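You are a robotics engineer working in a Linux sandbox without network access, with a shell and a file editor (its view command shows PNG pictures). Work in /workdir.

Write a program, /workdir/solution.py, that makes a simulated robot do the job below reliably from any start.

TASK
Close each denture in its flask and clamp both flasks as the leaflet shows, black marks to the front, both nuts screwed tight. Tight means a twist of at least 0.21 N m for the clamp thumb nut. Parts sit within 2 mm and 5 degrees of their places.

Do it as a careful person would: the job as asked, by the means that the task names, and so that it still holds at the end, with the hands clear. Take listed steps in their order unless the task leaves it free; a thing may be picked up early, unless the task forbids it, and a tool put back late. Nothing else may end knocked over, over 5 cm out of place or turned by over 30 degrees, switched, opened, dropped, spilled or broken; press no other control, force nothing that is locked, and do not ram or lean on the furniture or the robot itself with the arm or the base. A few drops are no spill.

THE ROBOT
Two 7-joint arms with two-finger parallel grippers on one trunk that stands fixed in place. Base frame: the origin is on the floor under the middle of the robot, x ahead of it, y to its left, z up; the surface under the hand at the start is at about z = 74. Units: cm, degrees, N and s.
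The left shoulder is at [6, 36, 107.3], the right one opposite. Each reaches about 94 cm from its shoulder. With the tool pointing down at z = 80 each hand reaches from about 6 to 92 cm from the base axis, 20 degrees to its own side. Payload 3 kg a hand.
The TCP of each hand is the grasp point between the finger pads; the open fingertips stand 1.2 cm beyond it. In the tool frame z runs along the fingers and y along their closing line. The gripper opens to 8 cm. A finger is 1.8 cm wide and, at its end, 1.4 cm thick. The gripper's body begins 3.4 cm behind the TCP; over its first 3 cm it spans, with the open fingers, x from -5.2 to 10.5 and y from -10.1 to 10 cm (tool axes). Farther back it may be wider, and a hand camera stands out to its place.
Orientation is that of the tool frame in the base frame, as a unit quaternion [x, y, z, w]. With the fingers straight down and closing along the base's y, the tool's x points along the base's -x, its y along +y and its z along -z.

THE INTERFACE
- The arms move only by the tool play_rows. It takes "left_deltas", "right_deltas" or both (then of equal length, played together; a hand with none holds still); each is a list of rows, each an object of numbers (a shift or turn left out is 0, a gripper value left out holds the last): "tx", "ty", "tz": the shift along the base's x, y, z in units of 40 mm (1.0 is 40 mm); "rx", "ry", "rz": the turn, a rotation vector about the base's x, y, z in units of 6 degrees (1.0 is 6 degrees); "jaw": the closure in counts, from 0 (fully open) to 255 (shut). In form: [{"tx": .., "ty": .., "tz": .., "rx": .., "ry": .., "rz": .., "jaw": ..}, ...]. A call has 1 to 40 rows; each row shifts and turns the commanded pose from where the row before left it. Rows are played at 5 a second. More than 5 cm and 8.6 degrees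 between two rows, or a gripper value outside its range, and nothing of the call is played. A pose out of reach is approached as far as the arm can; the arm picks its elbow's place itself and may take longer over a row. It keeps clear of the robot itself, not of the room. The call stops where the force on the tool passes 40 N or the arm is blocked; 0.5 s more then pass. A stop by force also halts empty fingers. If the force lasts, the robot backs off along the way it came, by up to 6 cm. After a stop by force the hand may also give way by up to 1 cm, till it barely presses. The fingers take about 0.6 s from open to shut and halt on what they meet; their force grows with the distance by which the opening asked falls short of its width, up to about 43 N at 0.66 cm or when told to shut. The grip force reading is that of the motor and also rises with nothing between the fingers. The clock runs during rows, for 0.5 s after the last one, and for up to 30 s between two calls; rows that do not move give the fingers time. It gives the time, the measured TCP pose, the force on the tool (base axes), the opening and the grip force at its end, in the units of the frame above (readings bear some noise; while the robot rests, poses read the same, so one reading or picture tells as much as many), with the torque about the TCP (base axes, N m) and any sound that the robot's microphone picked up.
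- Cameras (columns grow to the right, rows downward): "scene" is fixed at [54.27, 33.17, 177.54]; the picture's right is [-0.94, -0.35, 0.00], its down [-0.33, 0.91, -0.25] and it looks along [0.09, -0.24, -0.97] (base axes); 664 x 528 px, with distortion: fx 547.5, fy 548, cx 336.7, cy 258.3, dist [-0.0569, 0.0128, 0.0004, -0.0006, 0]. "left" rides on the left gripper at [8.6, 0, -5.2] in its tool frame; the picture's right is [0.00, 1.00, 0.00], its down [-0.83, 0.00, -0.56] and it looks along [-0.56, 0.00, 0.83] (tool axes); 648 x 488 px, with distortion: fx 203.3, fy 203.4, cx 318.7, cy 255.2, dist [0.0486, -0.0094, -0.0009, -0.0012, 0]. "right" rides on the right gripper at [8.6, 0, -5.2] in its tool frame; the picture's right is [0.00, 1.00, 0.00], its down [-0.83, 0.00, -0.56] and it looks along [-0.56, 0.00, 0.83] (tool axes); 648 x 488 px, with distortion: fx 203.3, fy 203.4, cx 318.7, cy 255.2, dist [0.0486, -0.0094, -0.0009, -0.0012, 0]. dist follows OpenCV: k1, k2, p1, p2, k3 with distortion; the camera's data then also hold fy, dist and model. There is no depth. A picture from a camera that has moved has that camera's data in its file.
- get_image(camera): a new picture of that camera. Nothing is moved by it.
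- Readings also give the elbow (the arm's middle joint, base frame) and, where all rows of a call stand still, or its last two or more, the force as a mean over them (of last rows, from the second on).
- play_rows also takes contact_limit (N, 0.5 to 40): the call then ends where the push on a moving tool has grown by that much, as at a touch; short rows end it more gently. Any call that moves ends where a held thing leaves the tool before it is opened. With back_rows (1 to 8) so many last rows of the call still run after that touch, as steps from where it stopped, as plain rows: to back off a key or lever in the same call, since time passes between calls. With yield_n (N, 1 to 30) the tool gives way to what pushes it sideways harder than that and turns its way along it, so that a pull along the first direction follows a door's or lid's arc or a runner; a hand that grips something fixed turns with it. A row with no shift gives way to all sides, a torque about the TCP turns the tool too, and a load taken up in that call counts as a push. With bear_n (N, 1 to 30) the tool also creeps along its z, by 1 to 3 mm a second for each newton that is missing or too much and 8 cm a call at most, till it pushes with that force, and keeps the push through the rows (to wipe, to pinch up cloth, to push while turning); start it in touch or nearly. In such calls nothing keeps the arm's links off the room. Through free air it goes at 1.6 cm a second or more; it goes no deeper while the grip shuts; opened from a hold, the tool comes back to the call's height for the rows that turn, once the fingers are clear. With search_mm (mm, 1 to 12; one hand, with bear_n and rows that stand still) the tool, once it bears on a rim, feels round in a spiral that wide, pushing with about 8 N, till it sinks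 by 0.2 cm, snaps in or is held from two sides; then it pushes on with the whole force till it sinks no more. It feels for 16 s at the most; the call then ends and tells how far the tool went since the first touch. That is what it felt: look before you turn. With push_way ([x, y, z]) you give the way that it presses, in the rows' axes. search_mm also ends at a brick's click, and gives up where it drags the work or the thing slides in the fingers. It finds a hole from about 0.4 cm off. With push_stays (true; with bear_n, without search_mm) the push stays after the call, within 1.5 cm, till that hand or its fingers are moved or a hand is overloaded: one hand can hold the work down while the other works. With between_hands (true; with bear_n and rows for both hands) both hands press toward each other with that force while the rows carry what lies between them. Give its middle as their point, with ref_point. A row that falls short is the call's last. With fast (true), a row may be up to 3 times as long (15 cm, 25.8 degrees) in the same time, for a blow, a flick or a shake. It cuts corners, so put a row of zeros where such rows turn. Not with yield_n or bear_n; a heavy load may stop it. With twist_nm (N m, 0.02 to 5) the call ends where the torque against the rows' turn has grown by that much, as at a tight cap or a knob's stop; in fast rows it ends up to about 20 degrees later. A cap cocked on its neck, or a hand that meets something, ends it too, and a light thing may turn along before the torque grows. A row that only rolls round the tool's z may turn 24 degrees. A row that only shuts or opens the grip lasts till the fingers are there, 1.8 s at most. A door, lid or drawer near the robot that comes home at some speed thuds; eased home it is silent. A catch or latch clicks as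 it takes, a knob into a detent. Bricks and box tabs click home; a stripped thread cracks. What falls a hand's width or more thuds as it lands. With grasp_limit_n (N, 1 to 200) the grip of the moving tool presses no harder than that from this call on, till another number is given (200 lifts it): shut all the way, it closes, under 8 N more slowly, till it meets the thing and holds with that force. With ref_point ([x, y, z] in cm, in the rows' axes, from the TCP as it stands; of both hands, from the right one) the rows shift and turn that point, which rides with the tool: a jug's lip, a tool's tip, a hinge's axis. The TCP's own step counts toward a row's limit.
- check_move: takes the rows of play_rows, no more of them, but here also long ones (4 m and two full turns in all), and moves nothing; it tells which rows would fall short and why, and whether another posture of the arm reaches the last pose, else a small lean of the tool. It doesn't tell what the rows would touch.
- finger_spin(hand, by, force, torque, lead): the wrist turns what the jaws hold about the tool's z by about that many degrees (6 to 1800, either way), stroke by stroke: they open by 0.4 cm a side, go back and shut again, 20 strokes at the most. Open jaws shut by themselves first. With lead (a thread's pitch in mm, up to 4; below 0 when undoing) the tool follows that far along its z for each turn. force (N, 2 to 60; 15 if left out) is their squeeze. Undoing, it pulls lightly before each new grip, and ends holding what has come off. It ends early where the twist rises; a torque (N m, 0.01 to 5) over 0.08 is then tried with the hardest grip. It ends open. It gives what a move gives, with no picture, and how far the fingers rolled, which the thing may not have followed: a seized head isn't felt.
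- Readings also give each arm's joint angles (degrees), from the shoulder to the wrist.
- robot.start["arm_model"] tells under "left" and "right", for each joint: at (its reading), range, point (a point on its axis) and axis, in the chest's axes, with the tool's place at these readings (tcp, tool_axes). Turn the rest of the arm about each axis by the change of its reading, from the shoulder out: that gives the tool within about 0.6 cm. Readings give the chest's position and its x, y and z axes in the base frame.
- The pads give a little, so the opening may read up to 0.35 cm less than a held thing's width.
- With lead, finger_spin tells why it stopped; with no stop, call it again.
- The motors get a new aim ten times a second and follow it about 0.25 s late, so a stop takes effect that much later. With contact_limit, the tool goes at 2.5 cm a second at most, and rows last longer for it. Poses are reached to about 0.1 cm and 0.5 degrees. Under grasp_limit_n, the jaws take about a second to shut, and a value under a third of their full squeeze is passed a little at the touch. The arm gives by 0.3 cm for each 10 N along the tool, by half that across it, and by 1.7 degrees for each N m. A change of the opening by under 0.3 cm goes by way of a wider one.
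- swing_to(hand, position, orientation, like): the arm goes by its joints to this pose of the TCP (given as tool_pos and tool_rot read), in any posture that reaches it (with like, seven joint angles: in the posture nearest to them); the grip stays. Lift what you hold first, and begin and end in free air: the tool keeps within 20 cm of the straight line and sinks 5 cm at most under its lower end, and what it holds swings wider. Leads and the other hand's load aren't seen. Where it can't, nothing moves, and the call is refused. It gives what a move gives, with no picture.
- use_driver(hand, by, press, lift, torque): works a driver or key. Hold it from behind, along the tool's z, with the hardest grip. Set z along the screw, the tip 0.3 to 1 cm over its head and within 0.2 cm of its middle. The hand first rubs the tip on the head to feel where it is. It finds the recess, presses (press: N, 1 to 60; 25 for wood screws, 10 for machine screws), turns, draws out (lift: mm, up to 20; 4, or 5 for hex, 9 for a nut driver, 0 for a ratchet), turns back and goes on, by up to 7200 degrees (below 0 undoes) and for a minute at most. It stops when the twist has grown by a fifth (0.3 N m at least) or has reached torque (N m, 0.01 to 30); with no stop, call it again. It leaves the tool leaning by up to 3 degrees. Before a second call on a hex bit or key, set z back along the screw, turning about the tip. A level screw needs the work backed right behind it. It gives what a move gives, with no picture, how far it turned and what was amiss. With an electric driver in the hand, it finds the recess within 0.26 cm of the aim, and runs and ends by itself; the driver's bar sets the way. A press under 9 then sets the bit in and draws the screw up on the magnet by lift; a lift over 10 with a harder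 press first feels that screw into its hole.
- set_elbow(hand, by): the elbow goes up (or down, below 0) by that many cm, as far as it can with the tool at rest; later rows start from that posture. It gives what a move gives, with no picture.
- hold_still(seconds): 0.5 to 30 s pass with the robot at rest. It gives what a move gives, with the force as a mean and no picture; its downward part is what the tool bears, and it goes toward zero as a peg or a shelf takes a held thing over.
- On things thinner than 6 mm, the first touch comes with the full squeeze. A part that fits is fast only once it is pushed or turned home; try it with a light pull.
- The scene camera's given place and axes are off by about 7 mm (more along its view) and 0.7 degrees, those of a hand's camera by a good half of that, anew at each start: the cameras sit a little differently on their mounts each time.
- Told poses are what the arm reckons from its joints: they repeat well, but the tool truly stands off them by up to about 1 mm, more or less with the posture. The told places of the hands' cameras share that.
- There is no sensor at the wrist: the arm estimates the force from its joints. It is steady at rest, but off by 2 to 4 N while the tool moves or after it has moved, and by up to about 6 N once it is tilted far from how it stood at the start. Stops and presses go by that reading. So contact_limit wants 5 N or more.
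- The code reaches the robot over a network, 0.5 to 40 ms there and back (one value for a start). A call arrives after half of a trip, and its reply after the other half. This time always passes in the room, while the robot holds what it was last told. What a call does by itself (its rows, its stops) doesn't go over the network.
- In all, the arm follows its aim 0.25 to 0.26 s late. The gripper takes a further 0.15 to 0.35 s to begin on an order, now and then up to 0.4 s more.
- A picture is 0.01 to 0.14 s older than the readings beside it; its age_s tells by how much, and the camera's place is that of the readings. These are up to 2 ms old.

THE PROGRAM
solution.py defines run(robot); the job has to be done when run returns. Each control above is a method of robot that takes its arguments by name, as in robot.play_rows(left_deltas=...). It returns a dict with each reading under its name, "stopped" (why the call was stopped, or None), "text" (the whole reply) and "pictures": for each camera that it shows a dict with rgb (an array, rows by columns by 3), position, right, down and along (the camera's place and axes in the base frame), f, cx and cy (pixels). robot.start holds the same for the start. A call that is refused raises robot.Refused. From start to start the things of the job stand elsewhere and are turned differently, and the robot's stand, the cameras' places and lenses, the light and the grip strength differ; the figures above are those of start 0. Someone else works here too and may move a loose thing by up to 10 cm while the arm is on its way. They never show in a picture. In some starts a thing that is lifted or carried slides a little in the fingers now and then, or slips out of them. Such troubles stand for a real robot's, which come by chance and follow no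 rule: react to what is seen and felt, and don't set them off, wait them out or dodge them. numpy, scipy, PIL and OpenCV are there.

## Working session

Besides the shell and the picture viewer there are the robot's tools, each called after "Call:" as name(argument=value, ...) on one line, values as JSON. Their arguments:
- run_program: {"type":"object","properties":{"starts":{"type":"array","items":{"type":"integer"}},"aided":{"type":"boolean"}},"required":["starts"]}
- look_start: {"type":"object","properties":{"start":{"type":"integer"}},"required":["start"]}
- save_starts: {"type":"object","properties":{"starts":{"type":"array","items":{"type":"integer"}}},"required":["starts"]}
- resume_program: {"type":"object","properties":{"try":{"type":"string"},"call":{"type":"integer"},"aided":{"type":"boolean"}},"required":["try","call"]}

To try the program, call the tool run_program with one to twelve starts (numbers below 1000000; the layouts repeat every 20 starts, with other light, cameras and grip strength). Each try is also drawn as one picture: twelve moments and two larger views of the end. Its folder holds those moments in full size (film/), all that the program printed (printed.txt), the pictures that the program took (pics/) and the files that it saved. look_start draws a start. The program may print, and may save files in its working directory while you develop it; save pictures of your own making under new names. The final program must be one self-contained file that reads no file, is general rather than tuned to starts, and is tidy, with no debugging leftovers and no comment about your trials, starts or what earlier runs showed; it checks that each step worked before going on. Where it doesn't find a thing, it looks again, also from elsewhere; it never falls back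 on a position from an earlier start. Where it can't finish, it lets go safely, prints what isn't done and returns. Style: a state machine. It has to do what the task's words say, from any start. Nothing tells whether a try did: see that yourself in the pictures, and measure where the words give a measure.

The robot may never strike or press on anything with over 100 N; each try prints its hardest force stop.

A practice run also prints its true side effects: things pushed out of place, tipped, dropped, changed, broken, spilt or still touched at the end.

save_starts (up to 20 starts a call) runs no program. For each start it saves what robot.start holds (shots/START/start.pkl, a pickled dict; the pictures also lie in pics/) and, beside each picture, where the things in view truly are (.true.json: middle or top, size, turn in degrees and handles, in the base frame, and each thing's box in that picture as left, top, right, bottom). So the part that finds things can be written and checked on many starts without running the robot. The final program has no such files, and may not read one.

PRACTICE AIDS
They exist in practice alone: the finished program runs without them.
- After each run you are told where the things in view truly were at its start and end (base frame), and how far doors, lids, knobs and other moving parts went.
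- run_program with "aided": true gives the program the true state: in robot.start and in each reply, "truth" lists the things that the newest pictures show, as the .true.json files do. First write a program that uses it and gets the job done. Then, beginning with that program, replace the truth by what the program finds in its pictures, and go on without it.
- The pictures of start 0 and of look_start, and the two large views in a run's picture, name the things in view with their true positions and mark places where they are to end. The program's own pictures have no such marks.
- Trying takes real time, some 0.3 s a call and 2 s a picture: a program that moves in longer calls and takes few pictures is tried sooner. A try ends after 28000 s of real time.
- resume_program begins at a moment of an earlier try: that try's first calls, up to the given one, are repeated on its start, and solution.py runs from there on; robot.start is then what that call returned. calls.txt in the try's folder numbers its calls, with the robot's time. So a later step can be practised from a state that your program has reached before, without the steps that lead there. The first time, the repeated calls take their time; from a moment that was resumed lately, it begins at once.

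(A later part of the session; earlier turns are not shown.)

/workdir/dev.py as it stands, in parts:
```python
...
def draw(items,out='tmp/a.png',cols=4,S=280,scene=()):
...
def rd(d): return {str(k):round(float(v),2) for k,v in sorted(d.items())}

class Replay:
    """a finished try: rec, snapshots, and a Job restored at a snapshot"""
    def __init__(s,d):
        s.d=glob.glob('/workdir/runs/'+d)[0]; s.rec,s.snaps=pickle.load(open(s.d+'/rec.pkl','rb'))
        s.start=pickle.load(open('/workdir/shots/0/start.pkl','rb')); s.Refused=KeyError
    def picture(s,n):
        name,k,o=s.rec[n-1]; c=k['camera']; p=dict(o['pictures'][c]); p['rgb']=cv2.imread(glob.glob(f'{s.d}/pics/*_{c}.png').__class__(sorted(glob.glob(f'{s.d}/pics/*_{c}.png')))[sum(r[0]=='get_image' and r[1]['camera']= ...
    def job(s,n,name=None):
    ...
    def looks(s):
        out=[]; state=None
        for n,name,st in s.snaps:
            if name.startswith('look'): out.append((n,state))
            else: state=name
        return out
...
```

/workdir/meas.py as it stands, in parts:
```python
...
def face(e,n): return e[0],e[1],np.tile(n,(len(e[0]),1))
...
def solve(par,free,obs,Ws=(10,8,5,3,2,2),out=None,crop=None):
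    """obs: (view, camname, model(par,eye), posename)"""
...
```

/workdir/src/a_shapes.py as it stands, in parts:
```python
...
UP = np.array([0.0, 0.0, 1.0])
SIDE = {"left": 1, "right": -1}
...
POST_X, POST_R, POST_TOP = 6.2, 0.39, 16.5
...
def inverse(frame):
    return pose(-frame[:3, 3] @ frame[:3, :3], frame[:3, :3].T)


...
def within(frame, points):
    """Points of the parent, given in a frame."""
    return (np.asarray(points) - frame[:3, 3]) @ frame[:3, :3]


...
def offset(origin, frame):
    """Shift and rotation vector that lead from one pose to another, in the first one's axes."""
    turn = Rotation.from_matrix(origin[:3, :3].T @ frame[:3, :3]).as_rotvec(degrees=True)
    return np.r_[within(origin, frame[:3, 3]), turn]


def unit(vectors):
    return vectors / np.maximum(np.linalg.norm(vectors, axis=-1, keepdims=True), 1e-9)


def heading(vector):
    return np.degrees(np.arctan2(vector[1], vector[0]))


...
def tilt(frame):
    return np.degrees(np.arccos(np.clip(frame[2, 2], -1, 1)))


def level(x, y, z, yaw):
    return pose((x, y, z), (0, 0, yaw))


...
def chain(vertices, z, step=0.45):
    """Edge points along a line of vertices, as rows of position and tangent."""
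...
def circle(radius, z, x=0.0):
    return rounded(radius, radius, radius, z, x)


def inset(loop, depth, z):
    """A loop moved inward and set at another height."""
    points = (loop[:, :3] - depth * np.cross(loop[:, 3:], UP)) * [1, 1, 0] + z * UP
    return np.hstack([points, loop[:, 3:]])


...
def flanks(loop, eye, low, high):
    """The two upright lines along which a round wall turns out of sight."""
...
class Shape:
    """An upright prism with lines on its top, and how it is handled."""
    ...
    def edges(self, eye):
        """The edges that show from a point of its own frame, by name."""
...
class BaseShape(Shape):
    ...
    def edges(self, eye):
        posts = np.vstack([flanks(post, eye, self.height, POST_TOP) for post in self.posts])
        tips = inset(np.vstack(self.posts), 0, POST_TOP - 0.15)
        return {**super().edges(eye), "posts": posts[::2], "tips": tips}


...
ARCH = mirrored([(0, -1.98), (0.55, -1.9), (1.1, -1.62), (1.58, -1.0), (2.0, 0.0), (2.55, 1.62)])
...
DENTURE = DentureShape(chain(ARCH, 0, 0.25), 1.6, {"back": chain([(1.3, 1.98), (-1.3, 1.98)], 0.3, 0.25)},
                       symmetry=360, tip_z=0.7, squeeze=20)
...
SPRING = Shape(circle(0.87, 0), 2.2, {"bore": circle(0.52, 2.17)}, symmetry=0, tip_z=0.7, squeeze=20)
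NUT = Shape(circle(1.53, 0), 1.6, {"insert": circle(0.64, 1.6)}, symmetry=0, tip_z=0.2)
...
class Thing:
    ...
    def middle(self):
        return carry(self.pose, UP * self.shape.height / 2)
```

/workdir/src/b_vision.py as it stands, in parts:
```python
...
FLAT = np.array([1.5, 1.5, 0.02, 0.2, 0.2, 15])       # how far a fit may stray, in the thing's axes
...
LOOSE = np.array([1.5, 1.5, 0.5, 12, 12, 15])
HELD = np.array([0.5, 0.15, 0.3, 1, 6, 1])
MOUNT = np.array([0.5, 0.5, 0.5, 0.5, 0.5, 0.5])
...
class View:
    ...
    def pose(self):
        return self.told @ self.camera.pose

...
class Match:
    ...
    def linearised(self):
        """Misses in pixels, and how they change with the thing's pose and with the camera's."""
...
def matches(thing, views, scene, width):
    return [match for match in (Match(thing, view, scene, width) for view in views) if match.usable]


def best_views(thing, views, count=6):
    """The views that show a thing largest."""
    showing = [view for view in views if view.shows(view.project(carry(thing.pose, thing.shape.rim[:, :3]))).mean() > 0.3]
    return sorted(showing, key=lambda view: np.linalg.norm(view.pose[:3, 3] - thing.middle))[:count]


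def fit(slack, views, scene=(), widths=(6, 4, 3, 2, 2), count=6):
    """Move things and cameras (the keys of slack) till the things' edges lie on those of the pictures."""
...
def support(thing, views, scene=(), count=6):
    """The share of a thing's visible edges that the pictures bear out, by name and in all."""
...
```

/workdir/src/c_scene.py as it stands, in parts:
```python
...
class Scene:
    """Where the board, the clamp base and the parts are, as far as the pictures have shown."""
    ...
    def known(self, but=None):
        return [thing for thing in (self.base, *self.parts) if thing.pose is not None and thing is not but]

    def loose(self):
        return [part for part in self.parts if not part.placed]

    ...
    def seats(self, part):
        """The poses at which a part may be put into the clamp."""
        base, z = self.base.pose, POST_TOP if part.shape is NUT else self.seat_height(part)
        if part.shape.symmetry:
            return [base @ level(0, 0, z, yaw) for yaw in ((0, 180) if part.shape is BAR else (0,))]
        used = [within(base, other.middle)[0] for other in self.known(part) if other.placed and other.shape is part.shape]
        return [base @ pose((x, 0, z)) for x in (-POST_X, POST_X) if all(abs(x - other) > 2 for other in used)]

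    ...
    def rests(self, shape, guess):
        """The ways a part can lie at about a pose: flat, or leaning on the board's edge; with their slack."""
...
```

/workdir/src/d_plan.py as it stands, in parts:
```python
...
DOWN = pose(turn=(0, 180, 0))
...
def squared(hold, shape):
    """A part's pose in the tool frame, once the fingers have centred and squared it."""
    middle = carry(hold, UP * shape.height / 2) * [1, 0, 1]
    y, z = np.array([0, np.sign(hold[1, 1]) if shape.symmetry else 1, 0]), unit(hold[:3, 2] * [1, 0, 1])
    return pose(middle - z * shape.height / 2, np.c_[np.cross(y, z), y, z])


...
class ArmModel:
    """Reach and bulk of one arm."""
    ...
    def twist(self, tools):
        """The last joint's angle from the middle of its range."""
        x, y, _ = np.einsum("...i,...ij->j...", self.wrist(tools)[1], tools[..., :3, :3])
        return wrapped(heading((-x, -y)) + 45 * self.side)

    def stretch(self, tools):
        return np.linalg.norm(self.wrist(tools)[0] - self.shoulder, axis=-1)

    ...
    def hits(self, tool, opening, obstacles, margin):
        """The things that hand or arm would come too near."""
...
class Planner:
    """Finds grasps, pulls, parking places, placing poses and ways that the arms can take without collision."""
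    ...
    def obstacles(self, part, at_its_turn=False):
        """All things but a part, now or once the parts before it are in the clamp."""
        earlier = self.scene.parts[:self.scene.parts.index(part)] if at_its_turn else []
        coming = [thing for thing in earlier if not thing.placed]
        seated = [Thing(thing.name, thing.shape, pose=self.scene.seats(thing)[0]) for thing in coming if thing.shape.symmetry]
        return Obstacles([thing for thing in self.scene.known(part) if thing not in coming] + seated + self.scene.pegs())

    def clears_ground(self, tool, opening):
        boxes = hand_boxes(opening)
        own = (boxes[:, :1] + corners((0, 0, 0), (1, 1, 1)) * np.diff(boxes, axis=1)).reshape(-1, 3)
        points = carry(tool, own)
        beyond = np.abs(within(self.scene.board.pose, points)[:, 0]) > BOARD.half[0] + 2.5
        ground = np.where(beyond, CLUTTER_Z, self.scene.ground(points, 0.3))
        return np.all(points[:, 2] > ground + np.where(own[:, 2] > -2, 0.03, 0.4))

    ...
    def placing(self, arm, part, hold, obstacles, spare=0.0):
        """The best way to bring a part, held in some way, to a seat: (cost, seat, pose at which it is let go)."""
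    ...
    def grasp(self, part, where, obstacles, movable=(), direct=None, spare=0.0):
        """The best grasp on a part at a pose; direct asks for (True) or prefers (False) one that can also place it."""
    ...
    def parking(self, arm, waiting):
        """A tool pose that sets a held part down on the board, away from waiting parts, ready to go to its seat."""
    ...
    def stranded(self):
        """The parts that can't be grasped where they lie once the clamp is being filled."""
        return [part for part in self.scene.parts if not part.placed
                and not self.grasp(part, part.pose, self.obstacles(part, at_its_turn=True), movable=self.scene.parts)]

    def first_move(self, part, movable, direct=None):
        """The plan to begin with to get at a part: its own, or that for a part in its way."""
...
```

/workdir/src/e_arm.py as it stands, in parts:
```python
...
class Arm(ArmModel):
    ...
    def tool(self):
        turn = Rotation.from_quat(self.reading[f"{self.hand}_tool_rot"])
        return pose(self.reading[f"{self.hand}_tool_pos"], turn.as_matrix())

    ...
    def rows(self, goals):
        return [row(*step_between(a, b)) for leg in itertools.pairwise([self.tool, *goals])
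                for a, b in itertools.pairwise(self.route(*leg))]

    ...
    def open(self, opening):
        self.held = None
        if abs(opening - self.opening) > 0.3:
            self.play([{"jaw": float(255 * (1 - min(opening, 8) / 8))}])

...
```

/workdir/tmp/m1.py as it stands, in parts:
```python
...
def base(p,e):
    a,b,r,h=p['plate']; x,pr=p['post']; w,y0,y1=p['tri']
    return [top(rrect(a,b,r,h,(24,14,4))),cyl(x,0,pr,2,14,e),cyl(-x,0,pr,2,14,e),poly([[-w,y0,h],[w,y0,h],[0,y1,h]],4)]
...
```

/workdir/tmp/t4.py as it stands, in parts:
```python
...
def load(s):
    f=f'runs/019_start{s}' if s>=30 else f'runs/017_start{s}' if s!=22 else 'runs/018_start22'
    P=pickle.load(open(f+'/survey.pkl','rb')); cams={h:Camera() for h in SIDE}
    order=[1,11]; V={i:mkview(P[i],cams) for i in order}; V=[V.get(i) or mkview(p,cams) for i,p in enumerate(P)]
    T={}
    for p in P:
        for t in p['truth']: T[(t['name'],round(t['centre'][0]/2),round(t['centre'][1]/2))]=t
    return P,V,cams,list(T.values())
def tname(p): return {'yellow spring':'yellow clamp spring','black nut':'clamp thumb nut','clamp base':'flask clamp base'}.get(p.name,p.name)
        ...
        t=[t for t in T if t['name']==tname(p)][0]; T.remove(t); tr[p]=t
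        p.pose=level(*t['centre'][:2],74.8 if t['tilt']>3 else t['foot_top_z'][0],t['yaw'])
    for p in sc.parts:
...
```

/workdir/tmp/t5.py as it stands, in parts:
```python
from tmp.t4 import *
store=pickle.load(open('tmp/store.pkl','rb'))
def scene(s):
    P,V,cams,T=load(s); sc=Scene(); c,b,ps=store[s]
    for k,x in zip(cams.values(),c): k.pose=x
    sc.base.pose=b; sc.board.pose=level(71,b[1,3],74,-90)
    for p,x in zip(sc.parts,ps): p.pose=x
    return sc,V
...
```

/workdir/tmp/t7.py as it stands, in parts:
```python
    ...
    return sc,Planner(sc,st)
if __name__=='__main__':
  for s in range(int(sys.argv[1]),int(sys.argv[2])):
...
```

View /workdir/tmp/a.png

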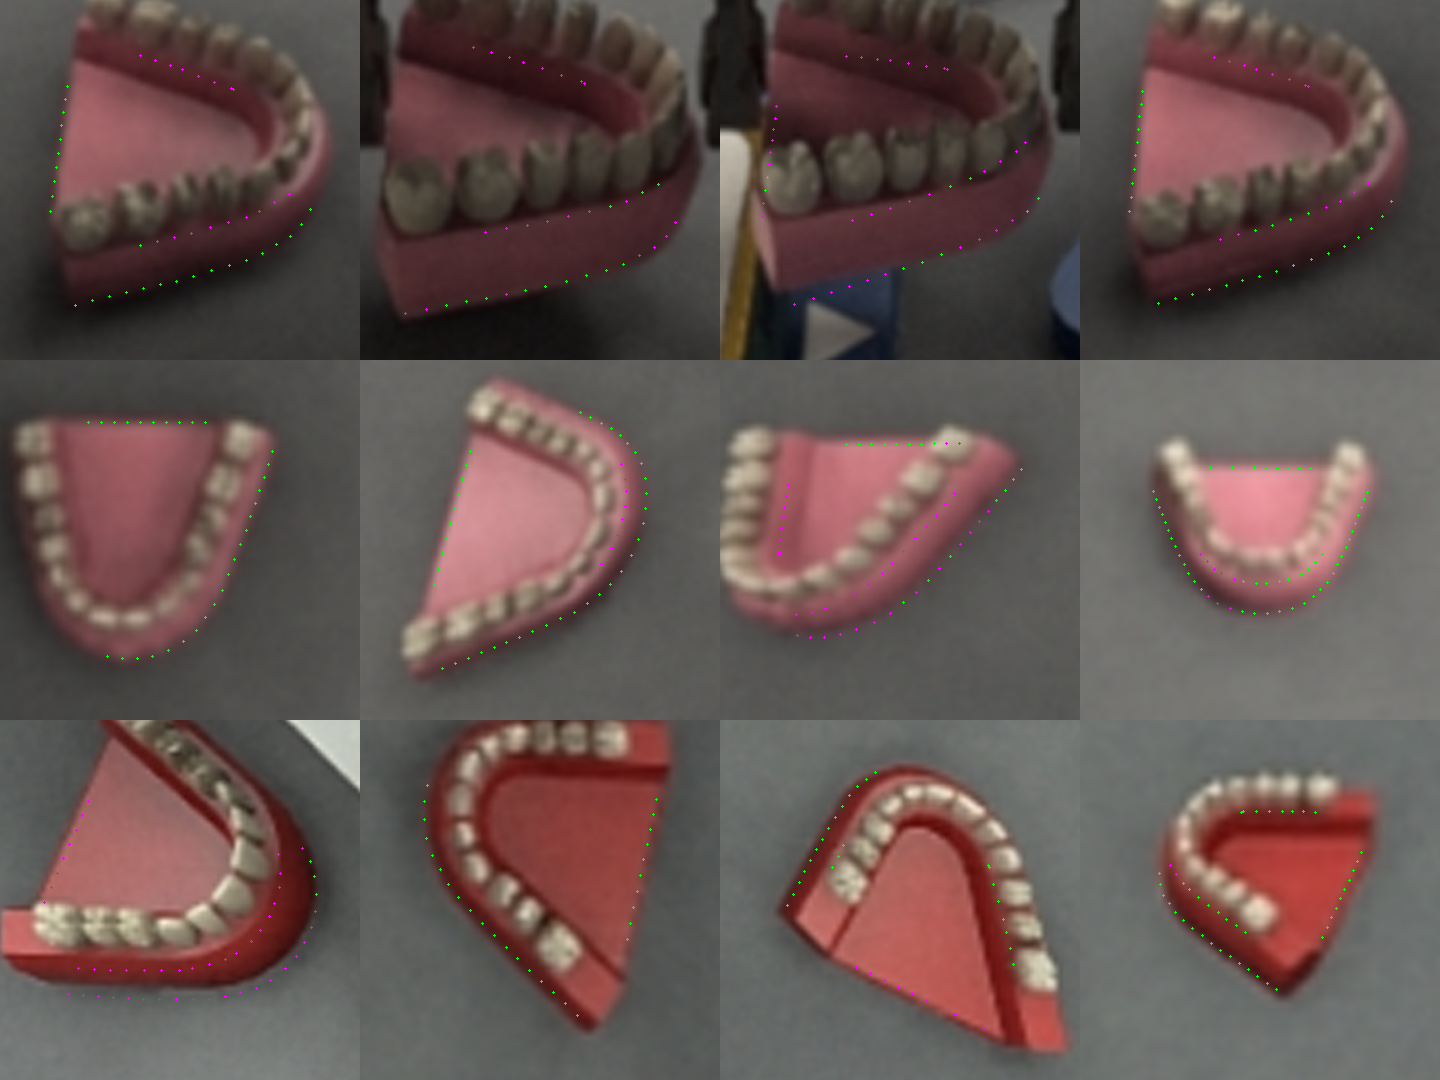

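```bash
cd /workdir && cat > tmp/a.py <<'E'
from tmp.ed import ed
ed('a','''        return {"rim": self.outline[face > 0], "gum": np.vstack(gum), **self.lines}''','''        ends = [[x, y, z, 0, 0, 1] for (x, y), wall in zip((ARCH[0], ARCH[-1]), face[[0, -1]]) for z in np.arange(0.2, 0.7, 0.08)
                if (wall > 0) != (np.dot((0.34 * np.sign(x), 0.94), eye[:2] - (x, y)) > 0)]
        return {"rim": self.outline[face > 0], "gum": np.vstack(gum), "ends": np.reshape(ends, (-1, 6)), **self.lines}''',
'symmetry=360, tip_z=0.7','symmetry=360, tip_z=0.5')
ed('b','''        self.weights = np.clip((b - 0.06) / 0.14, 0, 1) * peak[row, best]
''','''        self.weights = np.clip((b - 0.06) / 0.14, 0, 1) * peak[row, best]
        blur = 1 + (SHAPE_ERROR * view.picture["f"] / np.linalg.norm(view.pose[:3, 3] - thing.middle)) ** 2
        self.trust = self.weights * np.where(self.names == "foot", 0.3, 1) / blur    # shadows blur a foot
''','''                shadowed = np.where(match.names == "foot", 0.3, 1)
''','','match.weights * shadowed /','match.trust /','CELL = 0.2\n','SHAPE_ERROR = 0.1\nCELL = 0.2\n','HELD = np.array([0.5, 0.15,','HELD = np.array([0.5, 0.1,')
E
./py tmp/a.py; cat > tmp/cal.py <<'E'
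from tmp.t5 import *
from collections import defaultdict
R=defaultdict(list); E=defaultdict(list)
def collect(p,V,known,count=6):
    nm=p.name.split()[-1]
    for m in matches(p,best_views(p,V,count),known,2.5):
        mis,J,_=m.linearised()
        named=p.shape.edges(within(p.pose,m.view.pose[:3,3])); rows=np.vstack(list(named.values()))
        for pt,n,e,j,w in zip(m.points,m.names,mis,J,m.weights):
            t=rows[np.argmin(np.linalg.norm(rows[:,:3]-pt,axis=1)),3:]
            if abs(t[2])>.5: out=unit(np.array([.34*np.sign(pt[0]),.94,0])) if n=='ends' else unit((pt-[np.sign(pt[0])*POST_X*(n=='posts'),0,0])*[1,1,0])
            else: out=np.cross(t,UP)
            key=str(n)
            if nm=='denture' and n=='rim': key+=str(np.digitize(abs(pt[0]),[.55,1.1,1.58,2,2.3]))
            if n=='gum': key+='far' if (within(p.pose,m.view.pose[:3,3])-pt)@out<0 else 'near'
            if n in('rim','tips','bore','insert') and nm in('spring','nut','base'): key+='far' if (within(p.pose,m.view.pose[:3,3])-pt)@out<0 else 'near'
            R[nm,key].append((j[:3]@out,j[2],e,w))
def report():
  for k,v in sorted(R.items()):
    v=np.array(v); w=v[:,3].copy(); x=np.zeros(2)
    for _ in range(8):
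        ww=w/(1+((v[:,:2]@x+v[:,2])/.6)**2); A=v[:,:2].T*ww; x=-np.linalg.solve(A@v[:,:2]+np.eye(2)*100,A@v[:,2])
    print(k,len(v),f'out {x[0]:+.3f} z {x[1]:+.3f} w {w.mean():.2f} mad {np.median(abs(v[:,:2]@x+v[:,2])[w>.5]):.2f}')
if __name__=='__main__':
  for s in [22,*range(30,40)]:
    P,_,_,T=load(s); sc,V=scene(s); ok=[]
    for p in sc.parts:
        t=min([t for t in T if t['name']==tname(p)],key=lambda t:np.linalg.norm(t['centre']-p.middle))
        if not t['tilt']: p.pose=level(*t['centre'][:2],t['foot_top_z'][0],t['yaw']); ok.append((p,p.pose))
    fit({sc.base:FLAT,**{p:FLAT for p,_ in ok},**{v.camera:MOUNT for v in V}},V,sc.known(),(4,3,2,2),10)
    for p,tp in ok: collect(p,V,sc.known()); E[p.name.split()[-1]].append(offset(tp,p.pose))
    collect(sc.base,V,sc.known(),20)
  report()
  for k,v in E.items(): print(k,np.mean(v,0),np.std(v,0))
E
./py tmp/cal.py
```

```text
('bar', 'foot') 271 out -0.000 z -0.027 w 0.91 mad 0.18
('bar', 'holes') 2311 out +0.003 z -0.027 w 1.00 mad 0.26
('bar', 'rim') 3542 out +0.008 z +0.015 w 1.00 mad 0.22
('base', 'arrow') 2200 out +0.025 z +0.067 w 0.98 mad 0.23
('base', 'foot') 5840 out -0.067 z -0.110 w 0.99 mad 0.83
('base', 'posts') 12799 out -0.021 z -0.150 w 0.97 mad 0.32
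('base', 'rimfar') 15197 out -0.020 z +0.071 w 0.97 mad 0.23
('base', 'rimnear') 6685 out -0.038 z -0.087 w 1.00 mad 0.20
('base', 'tipsfar') 1174 out -0.075 z +0.062 w 0.90 mad 0.58
('base', 'tipsnear') 1152 out -0.028 z -0.046 w 0.91 mad 0.76
('bottom', 'cavity') 3685 out +0.014 z -0.037 w 0.86 mad 0.24
('bottom', 'foot') 1682 out -0.012 z +0.054 w 0.77 mad 0.27
('bottom', 'inner') 5292 out -0.006 z +0.024 w 0.95 mad 0.52
('bottom', 'rim') 6308 out -0.019 z +0.005 w 0.99 mad 0.25
('cover', 'foot') 730 out +0.025 z +0.041 w 0.98 mad 0.23
('cover', 'rim') 5676 out -0.023 z +0.001 w 0.99 mad 0.18
('denture', 'back') 1303 out -0.017 z -0.020 w 1.00 mad 0.21
('denture', 'ends') 1036 out -0.030 z +0.019 w 0.99 mad 0.37
('denture', 'gumfar') 467 out +0.083 z +0.161 w 0.96 mad 0.37
('denture', 'gumnear') 828 out -0.089 z +0.066 w 0.99 mad 0.25
('denture', 'rim0') 243 out +0.031 z +0.115 w 1.00 mad 0.19
('denture', 'rim1') 220 out +0.030 z +0.108 w 1.00 mad 0.22
('denture', 'rim2') 372 out +0.057 z +0.114 w 1.00 mad 0.31
('denture', 'rim3') 530 out +0.073 z +0.150 w 1.00 mad 0.34
('denture', 'rim4') 524 out +0.062 z +0.129 w 1.00 mad 0.27
('denture', 'rim5') 392 out +0.064 z +0.121 w 0.99 mad 0.31
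('nut', 'flanks') 786 out +0.059 z +0.002 w 1.00 mad 0.34
('nut', 'foot') 1064 out +0.028 z +0.084 w 1.00 mad 0.19
('nut', 'insertfar') 827 out +0.006 z -0.014 w 0.99 mad 0.53
('nut', 'insertnear') 757 out +0.013 z +0.058 w 1.00 mad 0.58
('nut', 'rimfar') 2342 out +0.064 z -0.087 w 0.99 mad 0.32
('nut', 'rimnear') 1223 out -0.052 z -0.060 w 1.00 mad 0.34
('ring', 'foot') 1972 out -0.024 z +0.021 w 0.82 mad 0.24
('ring', 'inner') 5601 out -0.006 z -0.009 w 1.00 mad 0.22
('ring', 'rim') 6483 out -0.019 z +0.012 w 0.99 mad 0.23
('spring', 'borefar') 819 out -0.005 z -0.077 w 1.00 mad 0.34
('spring', 'borenear') 765 out -0.007 z -0.036 w 1.00 mad 0.30
('spring', 'flanks') 1052 out -0.025 z -0.023 w 1.00 mad 0.28
('spring', 'foot') 743 out -0.083 z +0.070 w 0.98 mad 0.36
('spring', 'rimfar') 1114 out -0.028 z -0.053 w 0.91 mad 0.36
('spring', 'rimnear') 796 out -0.029 z -0.048 w 0.99 mad 0.45
bottom [ 0.   -0.03 -0.02  0.01 -0.02  0.01] [0.07 0.07 0.02 0.1  0.1  0.31]
denture [ 0.03  0.06  0.04 -0.06  0.01 -0.08] [0.08 0.09 0.02 0.02 0.07 0.85]
ring [ 0.   -0.01 -0.01  0.01  0.   -0.02] [0.09 0.07 0.02 0.04 0.14 0.24]
cover [ 0.03  0.01 -0.02  0.02 -0.01 -0.05] [0.08 0.06 0.01 0.04 0.04 0.28]
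bar [ 0.03 -0.05  0.02 -0.   -0.03 -0.15] [0.04 0.03 0.03 0.05 0.08 0.21]
spring [-0.01 -0.   -0.02 -0.    0.    2.01] [0.08 0.07 0.01 0.01 0.01 4.25]
nut [ 0.03  0.01 -0.    0.    0.    0.39] [0.06 0.07 0.01 0.01 0.01 5.05]
```

```bash
cd /workdir && cat > tmp/a.py <<'E'
from tmp.ed import ed
ed('a','[(0, -1.98), (0.55, -1.9), (1.1, -1.62), (1.58, -1.0), (2.0, 0.0), (2.55, 1.62)]','[(0, -1.97), (0.56, -1.89), (1.13, -1.61), (1.64, -0.99), (2.06, 0.02), (2.6, 1.62)]',
'inset(self.outline, 0.2, 0.85)','inset(self.outline, 0.35, 0.95)','inset(self.outline, 0.85, 0.85)','inset(self.outline, 0.83, 1.05)',
'chain(ARCH, 0, 0.25)','chain(ARCH, 0.15, 0.25)','[(1.3, 1.98), (-1.3, 1.98)], 0.3,','[(1.3, 2.0), (-1.3, 2.0)], 0.32,',
'    squeeze: float = 200.0\n','    squeeze: float = 200.0    # N\n    bevel: float = 0.07\n','self.height - 0.07)','self.height - self.bevel)',
'Shape(circle(0.87, 0), 2.2, {"bore": circle(0.52, 2.17)}, symmetry=0, tip_z=0.7, squeeze=20)','Shape(circle(0.84, 0.1), 2.2, {"bore": circle(0.52, 2.1)}, symmetry=0, tip_z=0.7, squeeze=20, bevel=0.13)',
'Shape(circle(1.53, 0), 1.6, {"insert": circle(0.64, 1.6)}, symmetry=0, tip_z=0.2)','Shape(circle(1.58, 0.1), 1.6, {"insert": circle(0.65, 1.6)}, symmetry=0, tip_z=0.2, bevel=0.15)',
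'''        if not self.symmetry:
            found["flanks"] = flanks(self.outline, eye, 0, self.height)''','''        if not self.symmetry:
            found.update(rim=near[(wall < 0.002) & end_shows], flanks=flanks(self.outline, eye, 0, self.height))''',
'count = max(3, round(radius * 5))','count = max(5, round(radius * 5))')
E
./py tmp/a.py; ./py tmp/cal.py | grep -E "denture|nut|spring"; cat > tmp/a.py <<'E'
from dev import *
r=Replay('023_*'); it=[]
for n,st in r.looks():
    j=r.job(n,'look')
    if st not in('approach','grasp','place') : continue
    p=j.plan.part
    if p.shape not in (DENTURE,SPRING): continue
    t=min([t for t in j.view.picture['truth'] if p.name.split()[-1] in t['name']],key=lambda t:np.linalg.norm(t['centre']-j.arm.tool[:3,3]))
    if t['tilt']>2: continue
    tp=p.pose=level(*t['centre'][:2],t['centre'][2]-p.shape.height/2,t['yaw'] if p.shape.symmetry else heading(j.arm.tool[:3,0]))
    fit({p:HELD if st!='approach' else LOOSE},[j.view],[],(8,6,4,3,2,2)); print(n,st,p.name,offset(tp,p.pose),rd(support(p,[j.view])))
    it.append((p,j.view))
draw(it[:8],S=300)
E
./py tmp/a.py
```

```text
('denture', 'back') 1304 out -0.004 z -0.001 w 1.00 mad 0.17
('denture', 'ends') 1021 out -0.063 z -0.021 w 0.99 mad 0.35
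('denture', 'gumfar') 474 out +0.009 z +0.010 w 1.00 mad 0.35
('denture', 'gumnear') 901 out +0.021 z +0.028 w 0.98 mad 0.22
('denture', 'rim0') 243 out +0.011 z +0.028 w 1.00 mad 0.14
('denture', 'rim1') 327 out +0.002 z +0.028 w 1.00 mad 0.20
('denture', 'rim2') 369 out +0.001 z +0.028 w 1.00 mad 0.21
('denture', 'rim3') 397 out -0.002 z +0.050 w 1.00 mad 0.23
('denture', 'rim4') 523 out -0.012 z +0.027 w 1.00 mad 0.22
('denture', 'rim5') 519 out +0.001 z +0.034 w 1.00 mad 0.24
('nut', 'flanks') 786 out +0.022 z -0.002 w 1.00 mad 0.28
('nut', 'foot') 1059 out -0.024 z -0.016 w 1.00 mad 0.19
('nut', 'insertfar') 1378 out +0.004 z -0.008 w 0.99 mad 0.44
('nut', 'insertnear') 1262 out +0.011 z +0.051 w 1.00 mad 0.47
('nut', 'rimfar') 2353 out +0.027 z -0.026 w 0.99 mad 0.28
('nut', 'rimnear') 147 out +0.034 z -0.004 w 1.00 mad 0.30
('spring', 'borefar') 1362 out -0.005 z -0.030 w 1.00 mad 0.31
('spring', 'borenear') 1278 out -0.006 z +0.013 w 1.00 mad 0.29
('spring', 'flanks') 1053 out +0.004 z -0.010 w 1.00 mad 0.28
('spring', 'foot') 920 out -0.036 z -0.015 w 0.98 mad 0.32
('spring', 'rimfar') 1387 out +0.002 z -0.017 w 0.95 mad 0.35
('spring', 'rimnear') 54 out +0.007 z -0.003 w 0.94 mad 0.28
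denture [ 0.03  0.03  0.01  0.    0.01 -0.22] [0.08 0.08 0.01 0.03 0.02 0.63]
spring [-0.01 -0.   -0.   -0.01  0.01 -1.23] [0.08 0.07 0.01 0.01 0.01 4.17]
nut [ 0.03  0.01  0.   -0.   -0.    0.09] [0.06 0.07 0.01 0.01 0.01 5.15]
63 approach yellow spring [-0.12  0.02  0.1  -0.39  0.05 -0.03] {'all': 0.97, 'bore': 0.98, 'flanks': 0.98, 'foot': 0.94, 'rim': 0.96}
70 grasp yellow spring [-0.11  0.04  0.07 -0.14  0.48 -0.  ] {'all': 0.87, 'bore': 0.9, 'foot': 1.0, 'rim': 0.65}
116 approach pink denture [-0.02 -0.05 -0.02 -2.33  0.07 -1.04] {'all': 0.95, 'back': 1.0, 'gum': 0.91, 'rim': 0.98}
120 approach pink denture [ 0.08 -0.07 -0.08 -0.84 -0.97 -0.51] {'all': 0.99, 'back': 1.0, 'gum': 0.99, 'rim': 1.0}
126 grasp pink denture [-0.18 -0.03  0.04 -0.04  0.2   0.08] {'all': 0.94, 'back': 0.97, 'gum': 0.89, 'rim': 1.0}
138 approach pink denture [ 0.03 -0.04 -0.05 -0.41 -0.61 -0.19] {'all': 0.95, 'back': 0.97, 'gum': 0.89, 'rim': 0.99}
142 approach pink denture [ 0.05 -0.04 -0.09 -1.86 -0.1   0.01] {'all': 0.98, 'back': 1.0, 'gum': 0.97, 'rim': 0.99}
152 grasp pink denture [-0.15 -0.    0.01 -0.05  0.19  0.08] {'all': 0.93, 'gum': 0.91, 'rim': 0.97}
164 approach pink denture [-0.07 -0.09 -0.01 -0.47 -0.04  0.19] {'all': 0.95, 'back': 0.95, 'gum': 0.91, 'rim': 0.98}
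168 approach pink denture [-0.03 -0.07 -0.06 -1.7  -0.27 -0.15] {'all': 0.96, 'back': 1.0, 'gum': 0.91, 'rim': 0.98}
222 approach pink denture [-0.11 -0.11 -0.   -3.32  0.17 -1.32] {'all': 0.99, 'back': 1.0, 'gum': 0.97, 'rim': 1.0}
226 approach pink denture [-0.04 -0.09 -0.08 -1.02  1.01 -0.03] {'all': 0.96, 'back': 1.0, 'gum': 0.91, 'rim': 1.0}
282 approach pink denture [ 0.05 -0.04 -0.08 -1.82 -0.46 -1.14] {'all': 0.99, 'back': 1.0, 'gum': 0.98, 'rim': 1.0}
286 approach pink denture [ 0.04 -0.05 -0.08 -0.    0.4  -0.38] {'all': 0.98, 'back': 1.0, 'gum': 0.95, 'rim': 1.0}
294 grasp pink denture [-0.12 -0.01  0.01 -0.06  0.46  0.08] {'all': 0.96, 'back': 1.0, 'gum': 0.93, 'rim': 0.99}
```

View /workdir/tmp/a.png

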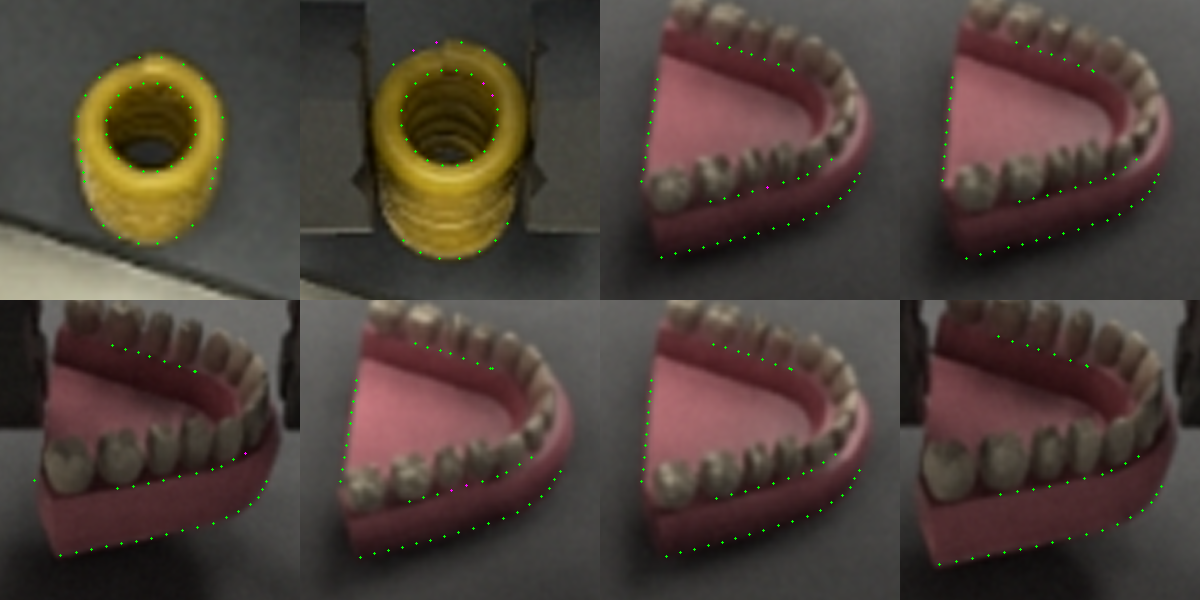

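```bash
cd /workdir && cat > tmp/a.py <<'E'
from tmp.ed import ed
ed('a',('        ends = [[x, y, z','        return {"rim": self.outline[face'),'',' "ends": np.reshape(ends, (-1, 6)),','')
E
./py tmp/a.py; EXTRA="MOST_SETBACKS=3" ./build
cat > lg <<'E'
#!/bin/bash
# lg [glob] : terse log of a try
cd /workdir; d=$(ls -d runs/${1:-*} | tail -1)
grep -v "^ *[0-9]*     " $d/log.txt | grep -vE "touch=False above=-?0.[01]|seen ERR" | sed -E 's/ true \[.*//; s/  +/ /g; s/flask //' | cut -c1-${2:-170}
E
chmod +x lg
```

```text
1568 solution.py
```

Call:
run_program(starts=[2], aided=true)

```text
start 2: the program ran to its end; ended at 561 s after 320 calls; force stops 0; side effects: none; picture: runs/024_start2/film.png
truly, at the start (base frame, cm): brass flask bottom middle [59.9, 15.4, 76.1], turned 70.0 degrees; pink denture middle [73.5, 26.0, 75.6], turned -90.0 degrees; brass flask ring middle [58.8, 25.7, 76.2], turned 12.0 degrees; brass flask cover middle [86.7, 21.7, 75.5], turned 166.0 degrees; silver flask bottom middle [56.4, -14.8, 76.1], turned -110.0 degrees; red denture middle [74.0, -29.8, 75.6], turned 158.0 degrees; silver flask ring middle [57.7, -30.8, 76.2], turned 82.0 degrees; silver flask cover middle [67.1, -18.7, 75.6], turned 108.0 degrees; blue press bar middle [59.3, 0.2, 75.3], turned 146.0 degrees; yellow clamp spring middle [78.8, -12.5, 75.9], turned -109.0 degrees; yellow clamp spring middle [85.0, -1.3, 75.9], turned -157.0 degrees; clamp thumb nut middle [82.0, -16.5, 75.6], turned -90.0 degrees; clamp thumb nut middle [82.8, -24.8, 75.6], turned 126.0 degrees; flask clamp base middle [74.0, -1.5, 83.0], turned -90.0 degrees; grey parts board middle [71.0, -1.5, 75.0], turned -90.0 degrees
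truly, at the end (base frame, cm): brass flask bottom middle [73.9, -1.4, 77.8], turned -90.0 degrees; pink denture middle [74.0, 26.8, 75.6], turned -90.0 degrees; brass flask ring middle [58.8, 25.7, 76.2], turned 12.0 degrees; brass flask cover middle [86.7, 21.7, 75.5], turned 167.0 degrees; silver flask bottom middle [56.4, -14.8, 76.1], turned -110.0 degrees; red denture middle [74.0, -29.8, 75.6], turned 158.0 degrees; silver flask ring middle [57.7, -30.8, 76.2], turned 82.0 degrees; silver flask cover middle [67.1, -18.7, 75.6], turned 108.0 degrees; blue press bar middle [59.3, 0.2, 75.3], turned 146.0 degrees; yellow clamp spring middle [78.8, -12.5, 75.9], turned -109.0 degrees; yellow clamp spring middle [76.0, -21.0, 75.9], turned -173.0 degrees; clamp thumb nut middle [82.0, -16.5, 75.6], turned -90.0 degrees; clamp thumb nut middle [82.8, -24.8, 75.6], turned 126.0 degrees; teal t-shirt middle [68.6, -55.0, 78.5], its own corners (two of the hem, then the upper outer ends) [[73.0, -41.4, 74.6], [70.4, -55.0, 74.5], [60.9, -46.4, 74.7], [76.5, -48.0, 74.5]], the middle of its top edge [67.7, -69.0, 75.3], 13% lying open; folded teal t-shirt middle [75.2, 50.2, 76.9], turned -89.0 degrees; folded teal t-shirt middle [75.7, 50.7, 74.9], turned -91.0 degrees
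Not done: not in the clamp are pink denture, brass flask ring, brass flask cover, silver flask bottom, red denture, silver flask ring, silver flask cover, blue press bar, yellow spring, yellow spring, black nut, black nut
Not done: the nuts aren't both tight.
```

```bash
cd /workdir && ./lg
```

```text
 0 survey cpu1
 46 base s0.81 ERR [-0.05 -0.01 0.05] yaw -0.3 tilt 0.0/0
 47 CHOOSE yellow spring [85. -1.3 75.9] c108 right yrp[-164. -0. 30.] [0. 0. 2.2] o3.3 ['clamp base'] f0.0 -> lift_base
 47 lift_base cpu23
 62 CHOOSE yellow spring [85. -1.3 75.9] c108 right yrp[-164. -0. 30.] [0. 0. 2.2] o3.3 ['clamp base'] f0.0 -> approach
 75 hold [-1.07 0.03 1.86] pitch 30.3 w1.73 s0.86 ERR [-0.08 0.07 0.03] yaw -0.0 tilt 0.4/0
 75 park cpu24
 78 lower touch=True above=1.07 F=[-1.0, 0.4, 1.6]
 82 CHOOSE brass bottom [59.9 15.5 75.8] c11 left yrp[70. 0. 0.] [-0.4 0. 1.7] o7.4 [] direct f12.7 -> return_base
 82 return_base cpu25
 90 base s0.88 ERR [ 0.02 -0.01 0.05] yaw 0.1 tilt 0.0/0
 91 CHOOSE brass bottom [59.9 15.5 75.8] c11 left yrp[70. 0. 0.] [-0.4 0. 1.7] o7.4 [] direct f12.7 -> approach
 103 hold [-0.42 -0.07 1.74] pitch 0.4 w5.78 s0.89 ERR [0.12 0.23 0.05] yaw -0.4 tilt 0.3/0
 107 hold [-0.36 -0.11 1.74] pitch 0.4 w5.78 s0.88 ERR [-0.07 -0.04 -0.06] yaw -0.0 tilt 7.2/7
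 107 base s0.85 ERR [-0.1 -0.02 0.05] yaw -0.0 tilt 0.0/0
 111 lower touch=True above=0.70 F=[0.0, 0.2, -2.7]
 116 base s0.82 ERR [-0.05 0.02 0.05] yaw 0.0 tilt 0.0/0
 116 CHECK brass bottom [ 0.08 0. 0.13 0.7 0.27 -0.01] s0.91 ERR [-0.07 0.04 0.03] yaw 0.0 tilt 0.8/0
 117 CHOOSE pink denture [73.6 26. 75.6] c20 left yrp[-90. -0. -0.] [-0.1 0. 1.7] o5.5 [] f0.0 -> approach
 131 hold [ 0.05 -0.04 1.56] pitch 0.4 w3.88 s0.92 ERR [-0.05 0.16 0.08] yaw 0.1 tilt 0.2/0
 131 park cpu26
 134 lower touch=True above=1.13 F=[2.1, 0.2, 1.8]
 139 CHOOSE pink denture [74. 26.8 75.6] c20 left yrp[-90. -0. 0.] [-0.1 -0. 1.7] o5.5 [] f0.0 -> approach
 155 hold [ 0.04 -0.03 1.63] pitch 0.2 w3.88 s0.92 ERR [-0.05 0.17 0.11] yaw -0.3 tilt 0.5/0
 155 park cpu43
 158 lower touch=True above=1.13 F=[-0.7, -0.6, 0.8]
 163 CHOOSE pink denture [73.9 26.9 75.6] c20 left yrp[-91. -0. -0.] [-0.1 0. 1.7] o5.5 [] f0.0 -> approach
 174 hold [ 0.08 -0.04 1.56] pitch 0.4 w3.88 s0.89 ERR [-0.03 0.14 0.04] yaw -0.4 tilt 0.3/0
 174 park cpu60
 177 lower touch=True above=1.12 F=[0.2, -0.3, 3.4]
 182 CHOOSE pink denture [74. 26.9 75.6] c20 left yrp[-91. -0. -0.] [-0.1 0. 1.7] o5.5 [] f0.0 -> approach
 194 hold [ 0.04 -0.03 1.52] pitch 0.3 w3.88 s0.95 ERR [0. 0.15 0.11] yaw 0.2 tilt 0.5/0
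 194 park cpu77
 197 lower touch=True above=1.15 F=[1.1, 0.5, 1.2]
 202 CHOOSE pink denture [74. 26.9 75.6] c20 left yrp[-91. -0. 0.] [-0.1 0. 1.7] o5.5 [] f0.0 -> approach
 213 hold [ 0.06 -0.03 1.6 ] pitch 0.6 w3.88 s0.89 ERR [-0.07 0.2 0.11] yaw 0.1 tilt 0.6/0
 213 park cpu94
 216 lower touch=True above=1.11 F=[0.1, -0.2, 0.2]
 221 CHOOSE pink denture [73.9 26.8 75.6] c20 left yrp[-90. -0. 0.] [-0.1 -0. 1.7] o5.5 [] f0.0 -> approach
 233 hold [ 0.04 -0.02 1.69] pitch 0.2 w3.88 s0.95 ERR [-0.01 0.17 0.07] yaw -0.8 tilt 0.4/0
 233 park cpu112
 236 lower touch=True above=1.08 F=[0.7, 0.3, 1.5]
 241 CHOOSE pink denture [74. 26.8 75.6] c20 left yrp[-90. -0. -0.] [-0.1 0. 1.7] o5.5 [] f0.0 -> approach
 252 hold [ 0.08 -0.01 1.65] pitch 0.5 w3.88 s0.93 ERR [-0.04 0.2 0.08] yaw -0.1 tilt 0.3/0
 252 park cpu127
 255 lower touch=True above=1.14 F=[1.6, 0.2, 1.9]
 260 CHOOSE pink denture [74. 26.8 75.6] c20 left yrp[-90. -0. 0.] [-0.1 0. 1.7] o5.5 [] f0.0 -> approach
 272 hold [ 0.05 -0.03 1.5 ] pitch 0.2 w3.88 s0.92 ERR [-0.02 0.23 0.14] yaw -0.6 tilt 0.1/0
 272 park cpu144
 275 lower touch=True above=1.16 F=[1.9, -1.3, 1.3]
 280 CHOOSE pink denture [74. 26.9 75.6] c20 left yrp[-89. -0. 0.] [-0.1 0. 1.7] o5.5 [] f0.0 -> approach
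 290 hold [ 0.12 -0.03 1.56] pitch 0.5 w3.88 s0.92 ERR [-0.08 0.2 0.1 ] yaw -0.2 tilt 0.6/0
 290 park cpu161
 293 lower touch=True above=1.14 F=[0.4, 0.2, 2.2]
 298 CHOOSE pink denture [74. 26.8 75.6] c20 left yrp[-91. -0. -0.] [-0.1 0. 1.7] o5.5 [] f0.0 -> approach
 310 hold [ 0.08 -0.02 1.59] pitch 0.3 w3.88 s0.94 ERR [-0.03 0.21 0.11] yaw -0.6 tilt 0.5/0
 310 park cpu175
 313 lower touch=True above=1.14 F=[-0.4, 1.5, -0.2]
 318 CHOOSE pink denture [74. 26.8 75.6] c20 left yrp[-91. -0. -0.] [-0.1 0. 1.7] o5.5 [] f0.0 -> approach
 318 finish cpu187
 320 end cpu187
```

```bash
cd /workdir && cat > tmp/t7.py <<'E'
from tmp.t4 import *
store=pickle.load(open('tmp/store.pkl','rb')); st=pickle.load(open('shots/0/start.pkl','rb'))
def desc(pl):
    if pl is None: return 'NONE'
    p=pl.part
    g=inverse(p.pose)@pl.tool; e=Rotation.from_matrix((g@inverse(DOWN))[:3,:3]).as_euler('ZXY',degrees=True).round().astype(int)
    return f"{p.name.replace('flask ','')}{p.middle[:2].round().astype(int)} {pl.cost:.0f}{pl.arm.side:+d} {'' if pl.end is None else 'PULL'+str((pl.end-pl.tool)[:2,3].round(1))} rp{e[1:]} {g[:2,3].round(1)} {[b.name for b in pl.blockers] or ''}"
def truth(s):
    import os
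    if not os.path.exists('tmp/truth.pkl'): pickle.dump({s:load(s)[3] for s in range(20,40)},open('tmp/truth.pkl','wb'))
    return pickle.load(open('tmp/truth.pkl','rb'))[s]
def mk(s):
    sc=Scene(); T=truth(s); by=[t for t in T if t['name']=='flask clamp base'][0]['centre'][1]; sc.base.pose=level(74,by,74.8,-90); sc.board.pose=level(71,by,74,-90)
    for p in sc.parts:
        t=[t for t in T if t['name']==tname(p)][0]; T.remove(t)
        p.pose=sc.rests(p.shape,level(*t['centre'],t['yaw']))[-1 if t['tilt']>2 else 0][0]
    return sc,Planner(sc,[ArmModel(h,st) for h in SIDE])
def sim(s,sc,pl,verbose=True):
    t0=time.time(); n=0
    for it in range(40):
        todo=sc.loose()
        if not todo: break
        empty=len(todo)==13
        S=pl.stranded() if empty else []
        target=(S or todo)[0]
        g=pl.first_move(target,{*todo,*[sc.base]*empty},None if S else False)
        if not g: print(s,'STUCK',target.name,target.middle); break
        p=g.part
        if g.end is not None:
            print(s,desc(g)); p.pose=g.after; continue
        for a in pl.arms: a.held=sc.base if sc.base in g.blockers else None
        a=g.arm; a.held=p; a.tool=g.tool; a.hold=squared(inverse(g.tool)@p.pose,p.shape)
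        put=g.direct and pl.placing(a,p,a.hold,pl.obstacles(p))
        if put: p.pose=put[1]; p.placed=True
        else:
            t=pl.parking(a,[x for x in (S or todo[:1]) if x is not p])
            if t is None: print(s,'NOPARK',desc(g)); break
            d=desc(g); p.pose=t@a.hold
            if verbose and (p.shape is not NUT or g.cost>30): print(s,d,'->',p.middle[:2].round(),flush=True)
    print(s,'   t',round(time.time()-t0),'moves',it,flush=True)
if __name__=='__main__':
  for s in range(int(sys.argv[1]),int(sys.argv[2])): sim(s,*mk(s),len(sys.argv)>3)
E
cat > tmp/a.py <<'E'
from tmp.t7 import *
sc,pl=mk(22); p=sc.parts[1]; g=pl.grasp(p,p.pose,pl.obstacles(p)); hold=inverse(g.tool)@p.pose; ob=pl.obstacles(p,True)
for roll in (4,7,9):
    t=sc.seats(p)[0]@pose((0,0,2*np.sin(np.radians(roll))),(roll,0,0))@inverse(hold)
    print(roll,[[b.name for b in g.arm.hits(t,5.2,ob,m)] for m in (0.01,.12,.3)])
sc,pl=mk(33); p=[p for p in sc.parts if p.middle[0]>92][0]; o,G,op=pl.grips[SPRING]; T=p.pose@G; a=pl.arms[0]; i=np.argsort(a.stretch(T))[:12]
for k in i: print(a.stretch(T[k]).round(2),a.twist(T[k]).round(),pl.clears_ground(T[k],op[k]),[b.name for b in a.hits(T[k],op[k],pl.obstacles(p),.3)],T[k][:3,3],round(180-tilt(T[k])))
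E
./py tmp/a.py
```

```text
4 [['clamp base'], ['brass flask bottom', 'clamp base'], ['brass flask bottom', 'clamp base']]
7 [['brass flask bottom'], ['brass flask bottom'], ['brass flask bottom']]
9 [['brass flask bottom'], ['brass flask bottom'], ['brass flask bottom']]
71.81 -125.0 True [] [94.3  33.5  76.18] 45
71.81 -125.0 True [] [94.3  33.5  76.18] 45
71.81 -147.0 True [] [94.3  33.5  76.18] 45
71.81 -147.0 True [] [94.3  33.5  76.18] 45
71.88 -105.0 True [] [94.3  33.5  76.18] 45
71.88 -105.0 True [] [94.3  33.5  76.18] 45
71.89 -167.0 True [] [94.3  33.5  76.18] 45
71.89 -167.0 True [] [94.3  33.5  76.18] 45
72.14 -88.0 True [] [94.3  33.5  76.18] 45
72.14 -88.0 True [] [94.3  33.5  76.18] 45
72.14 -127.0 True [] [94.3 33.5 76.2] 38
72.14 -127.0 True [] [94.3 33.5 76.2] 38
```

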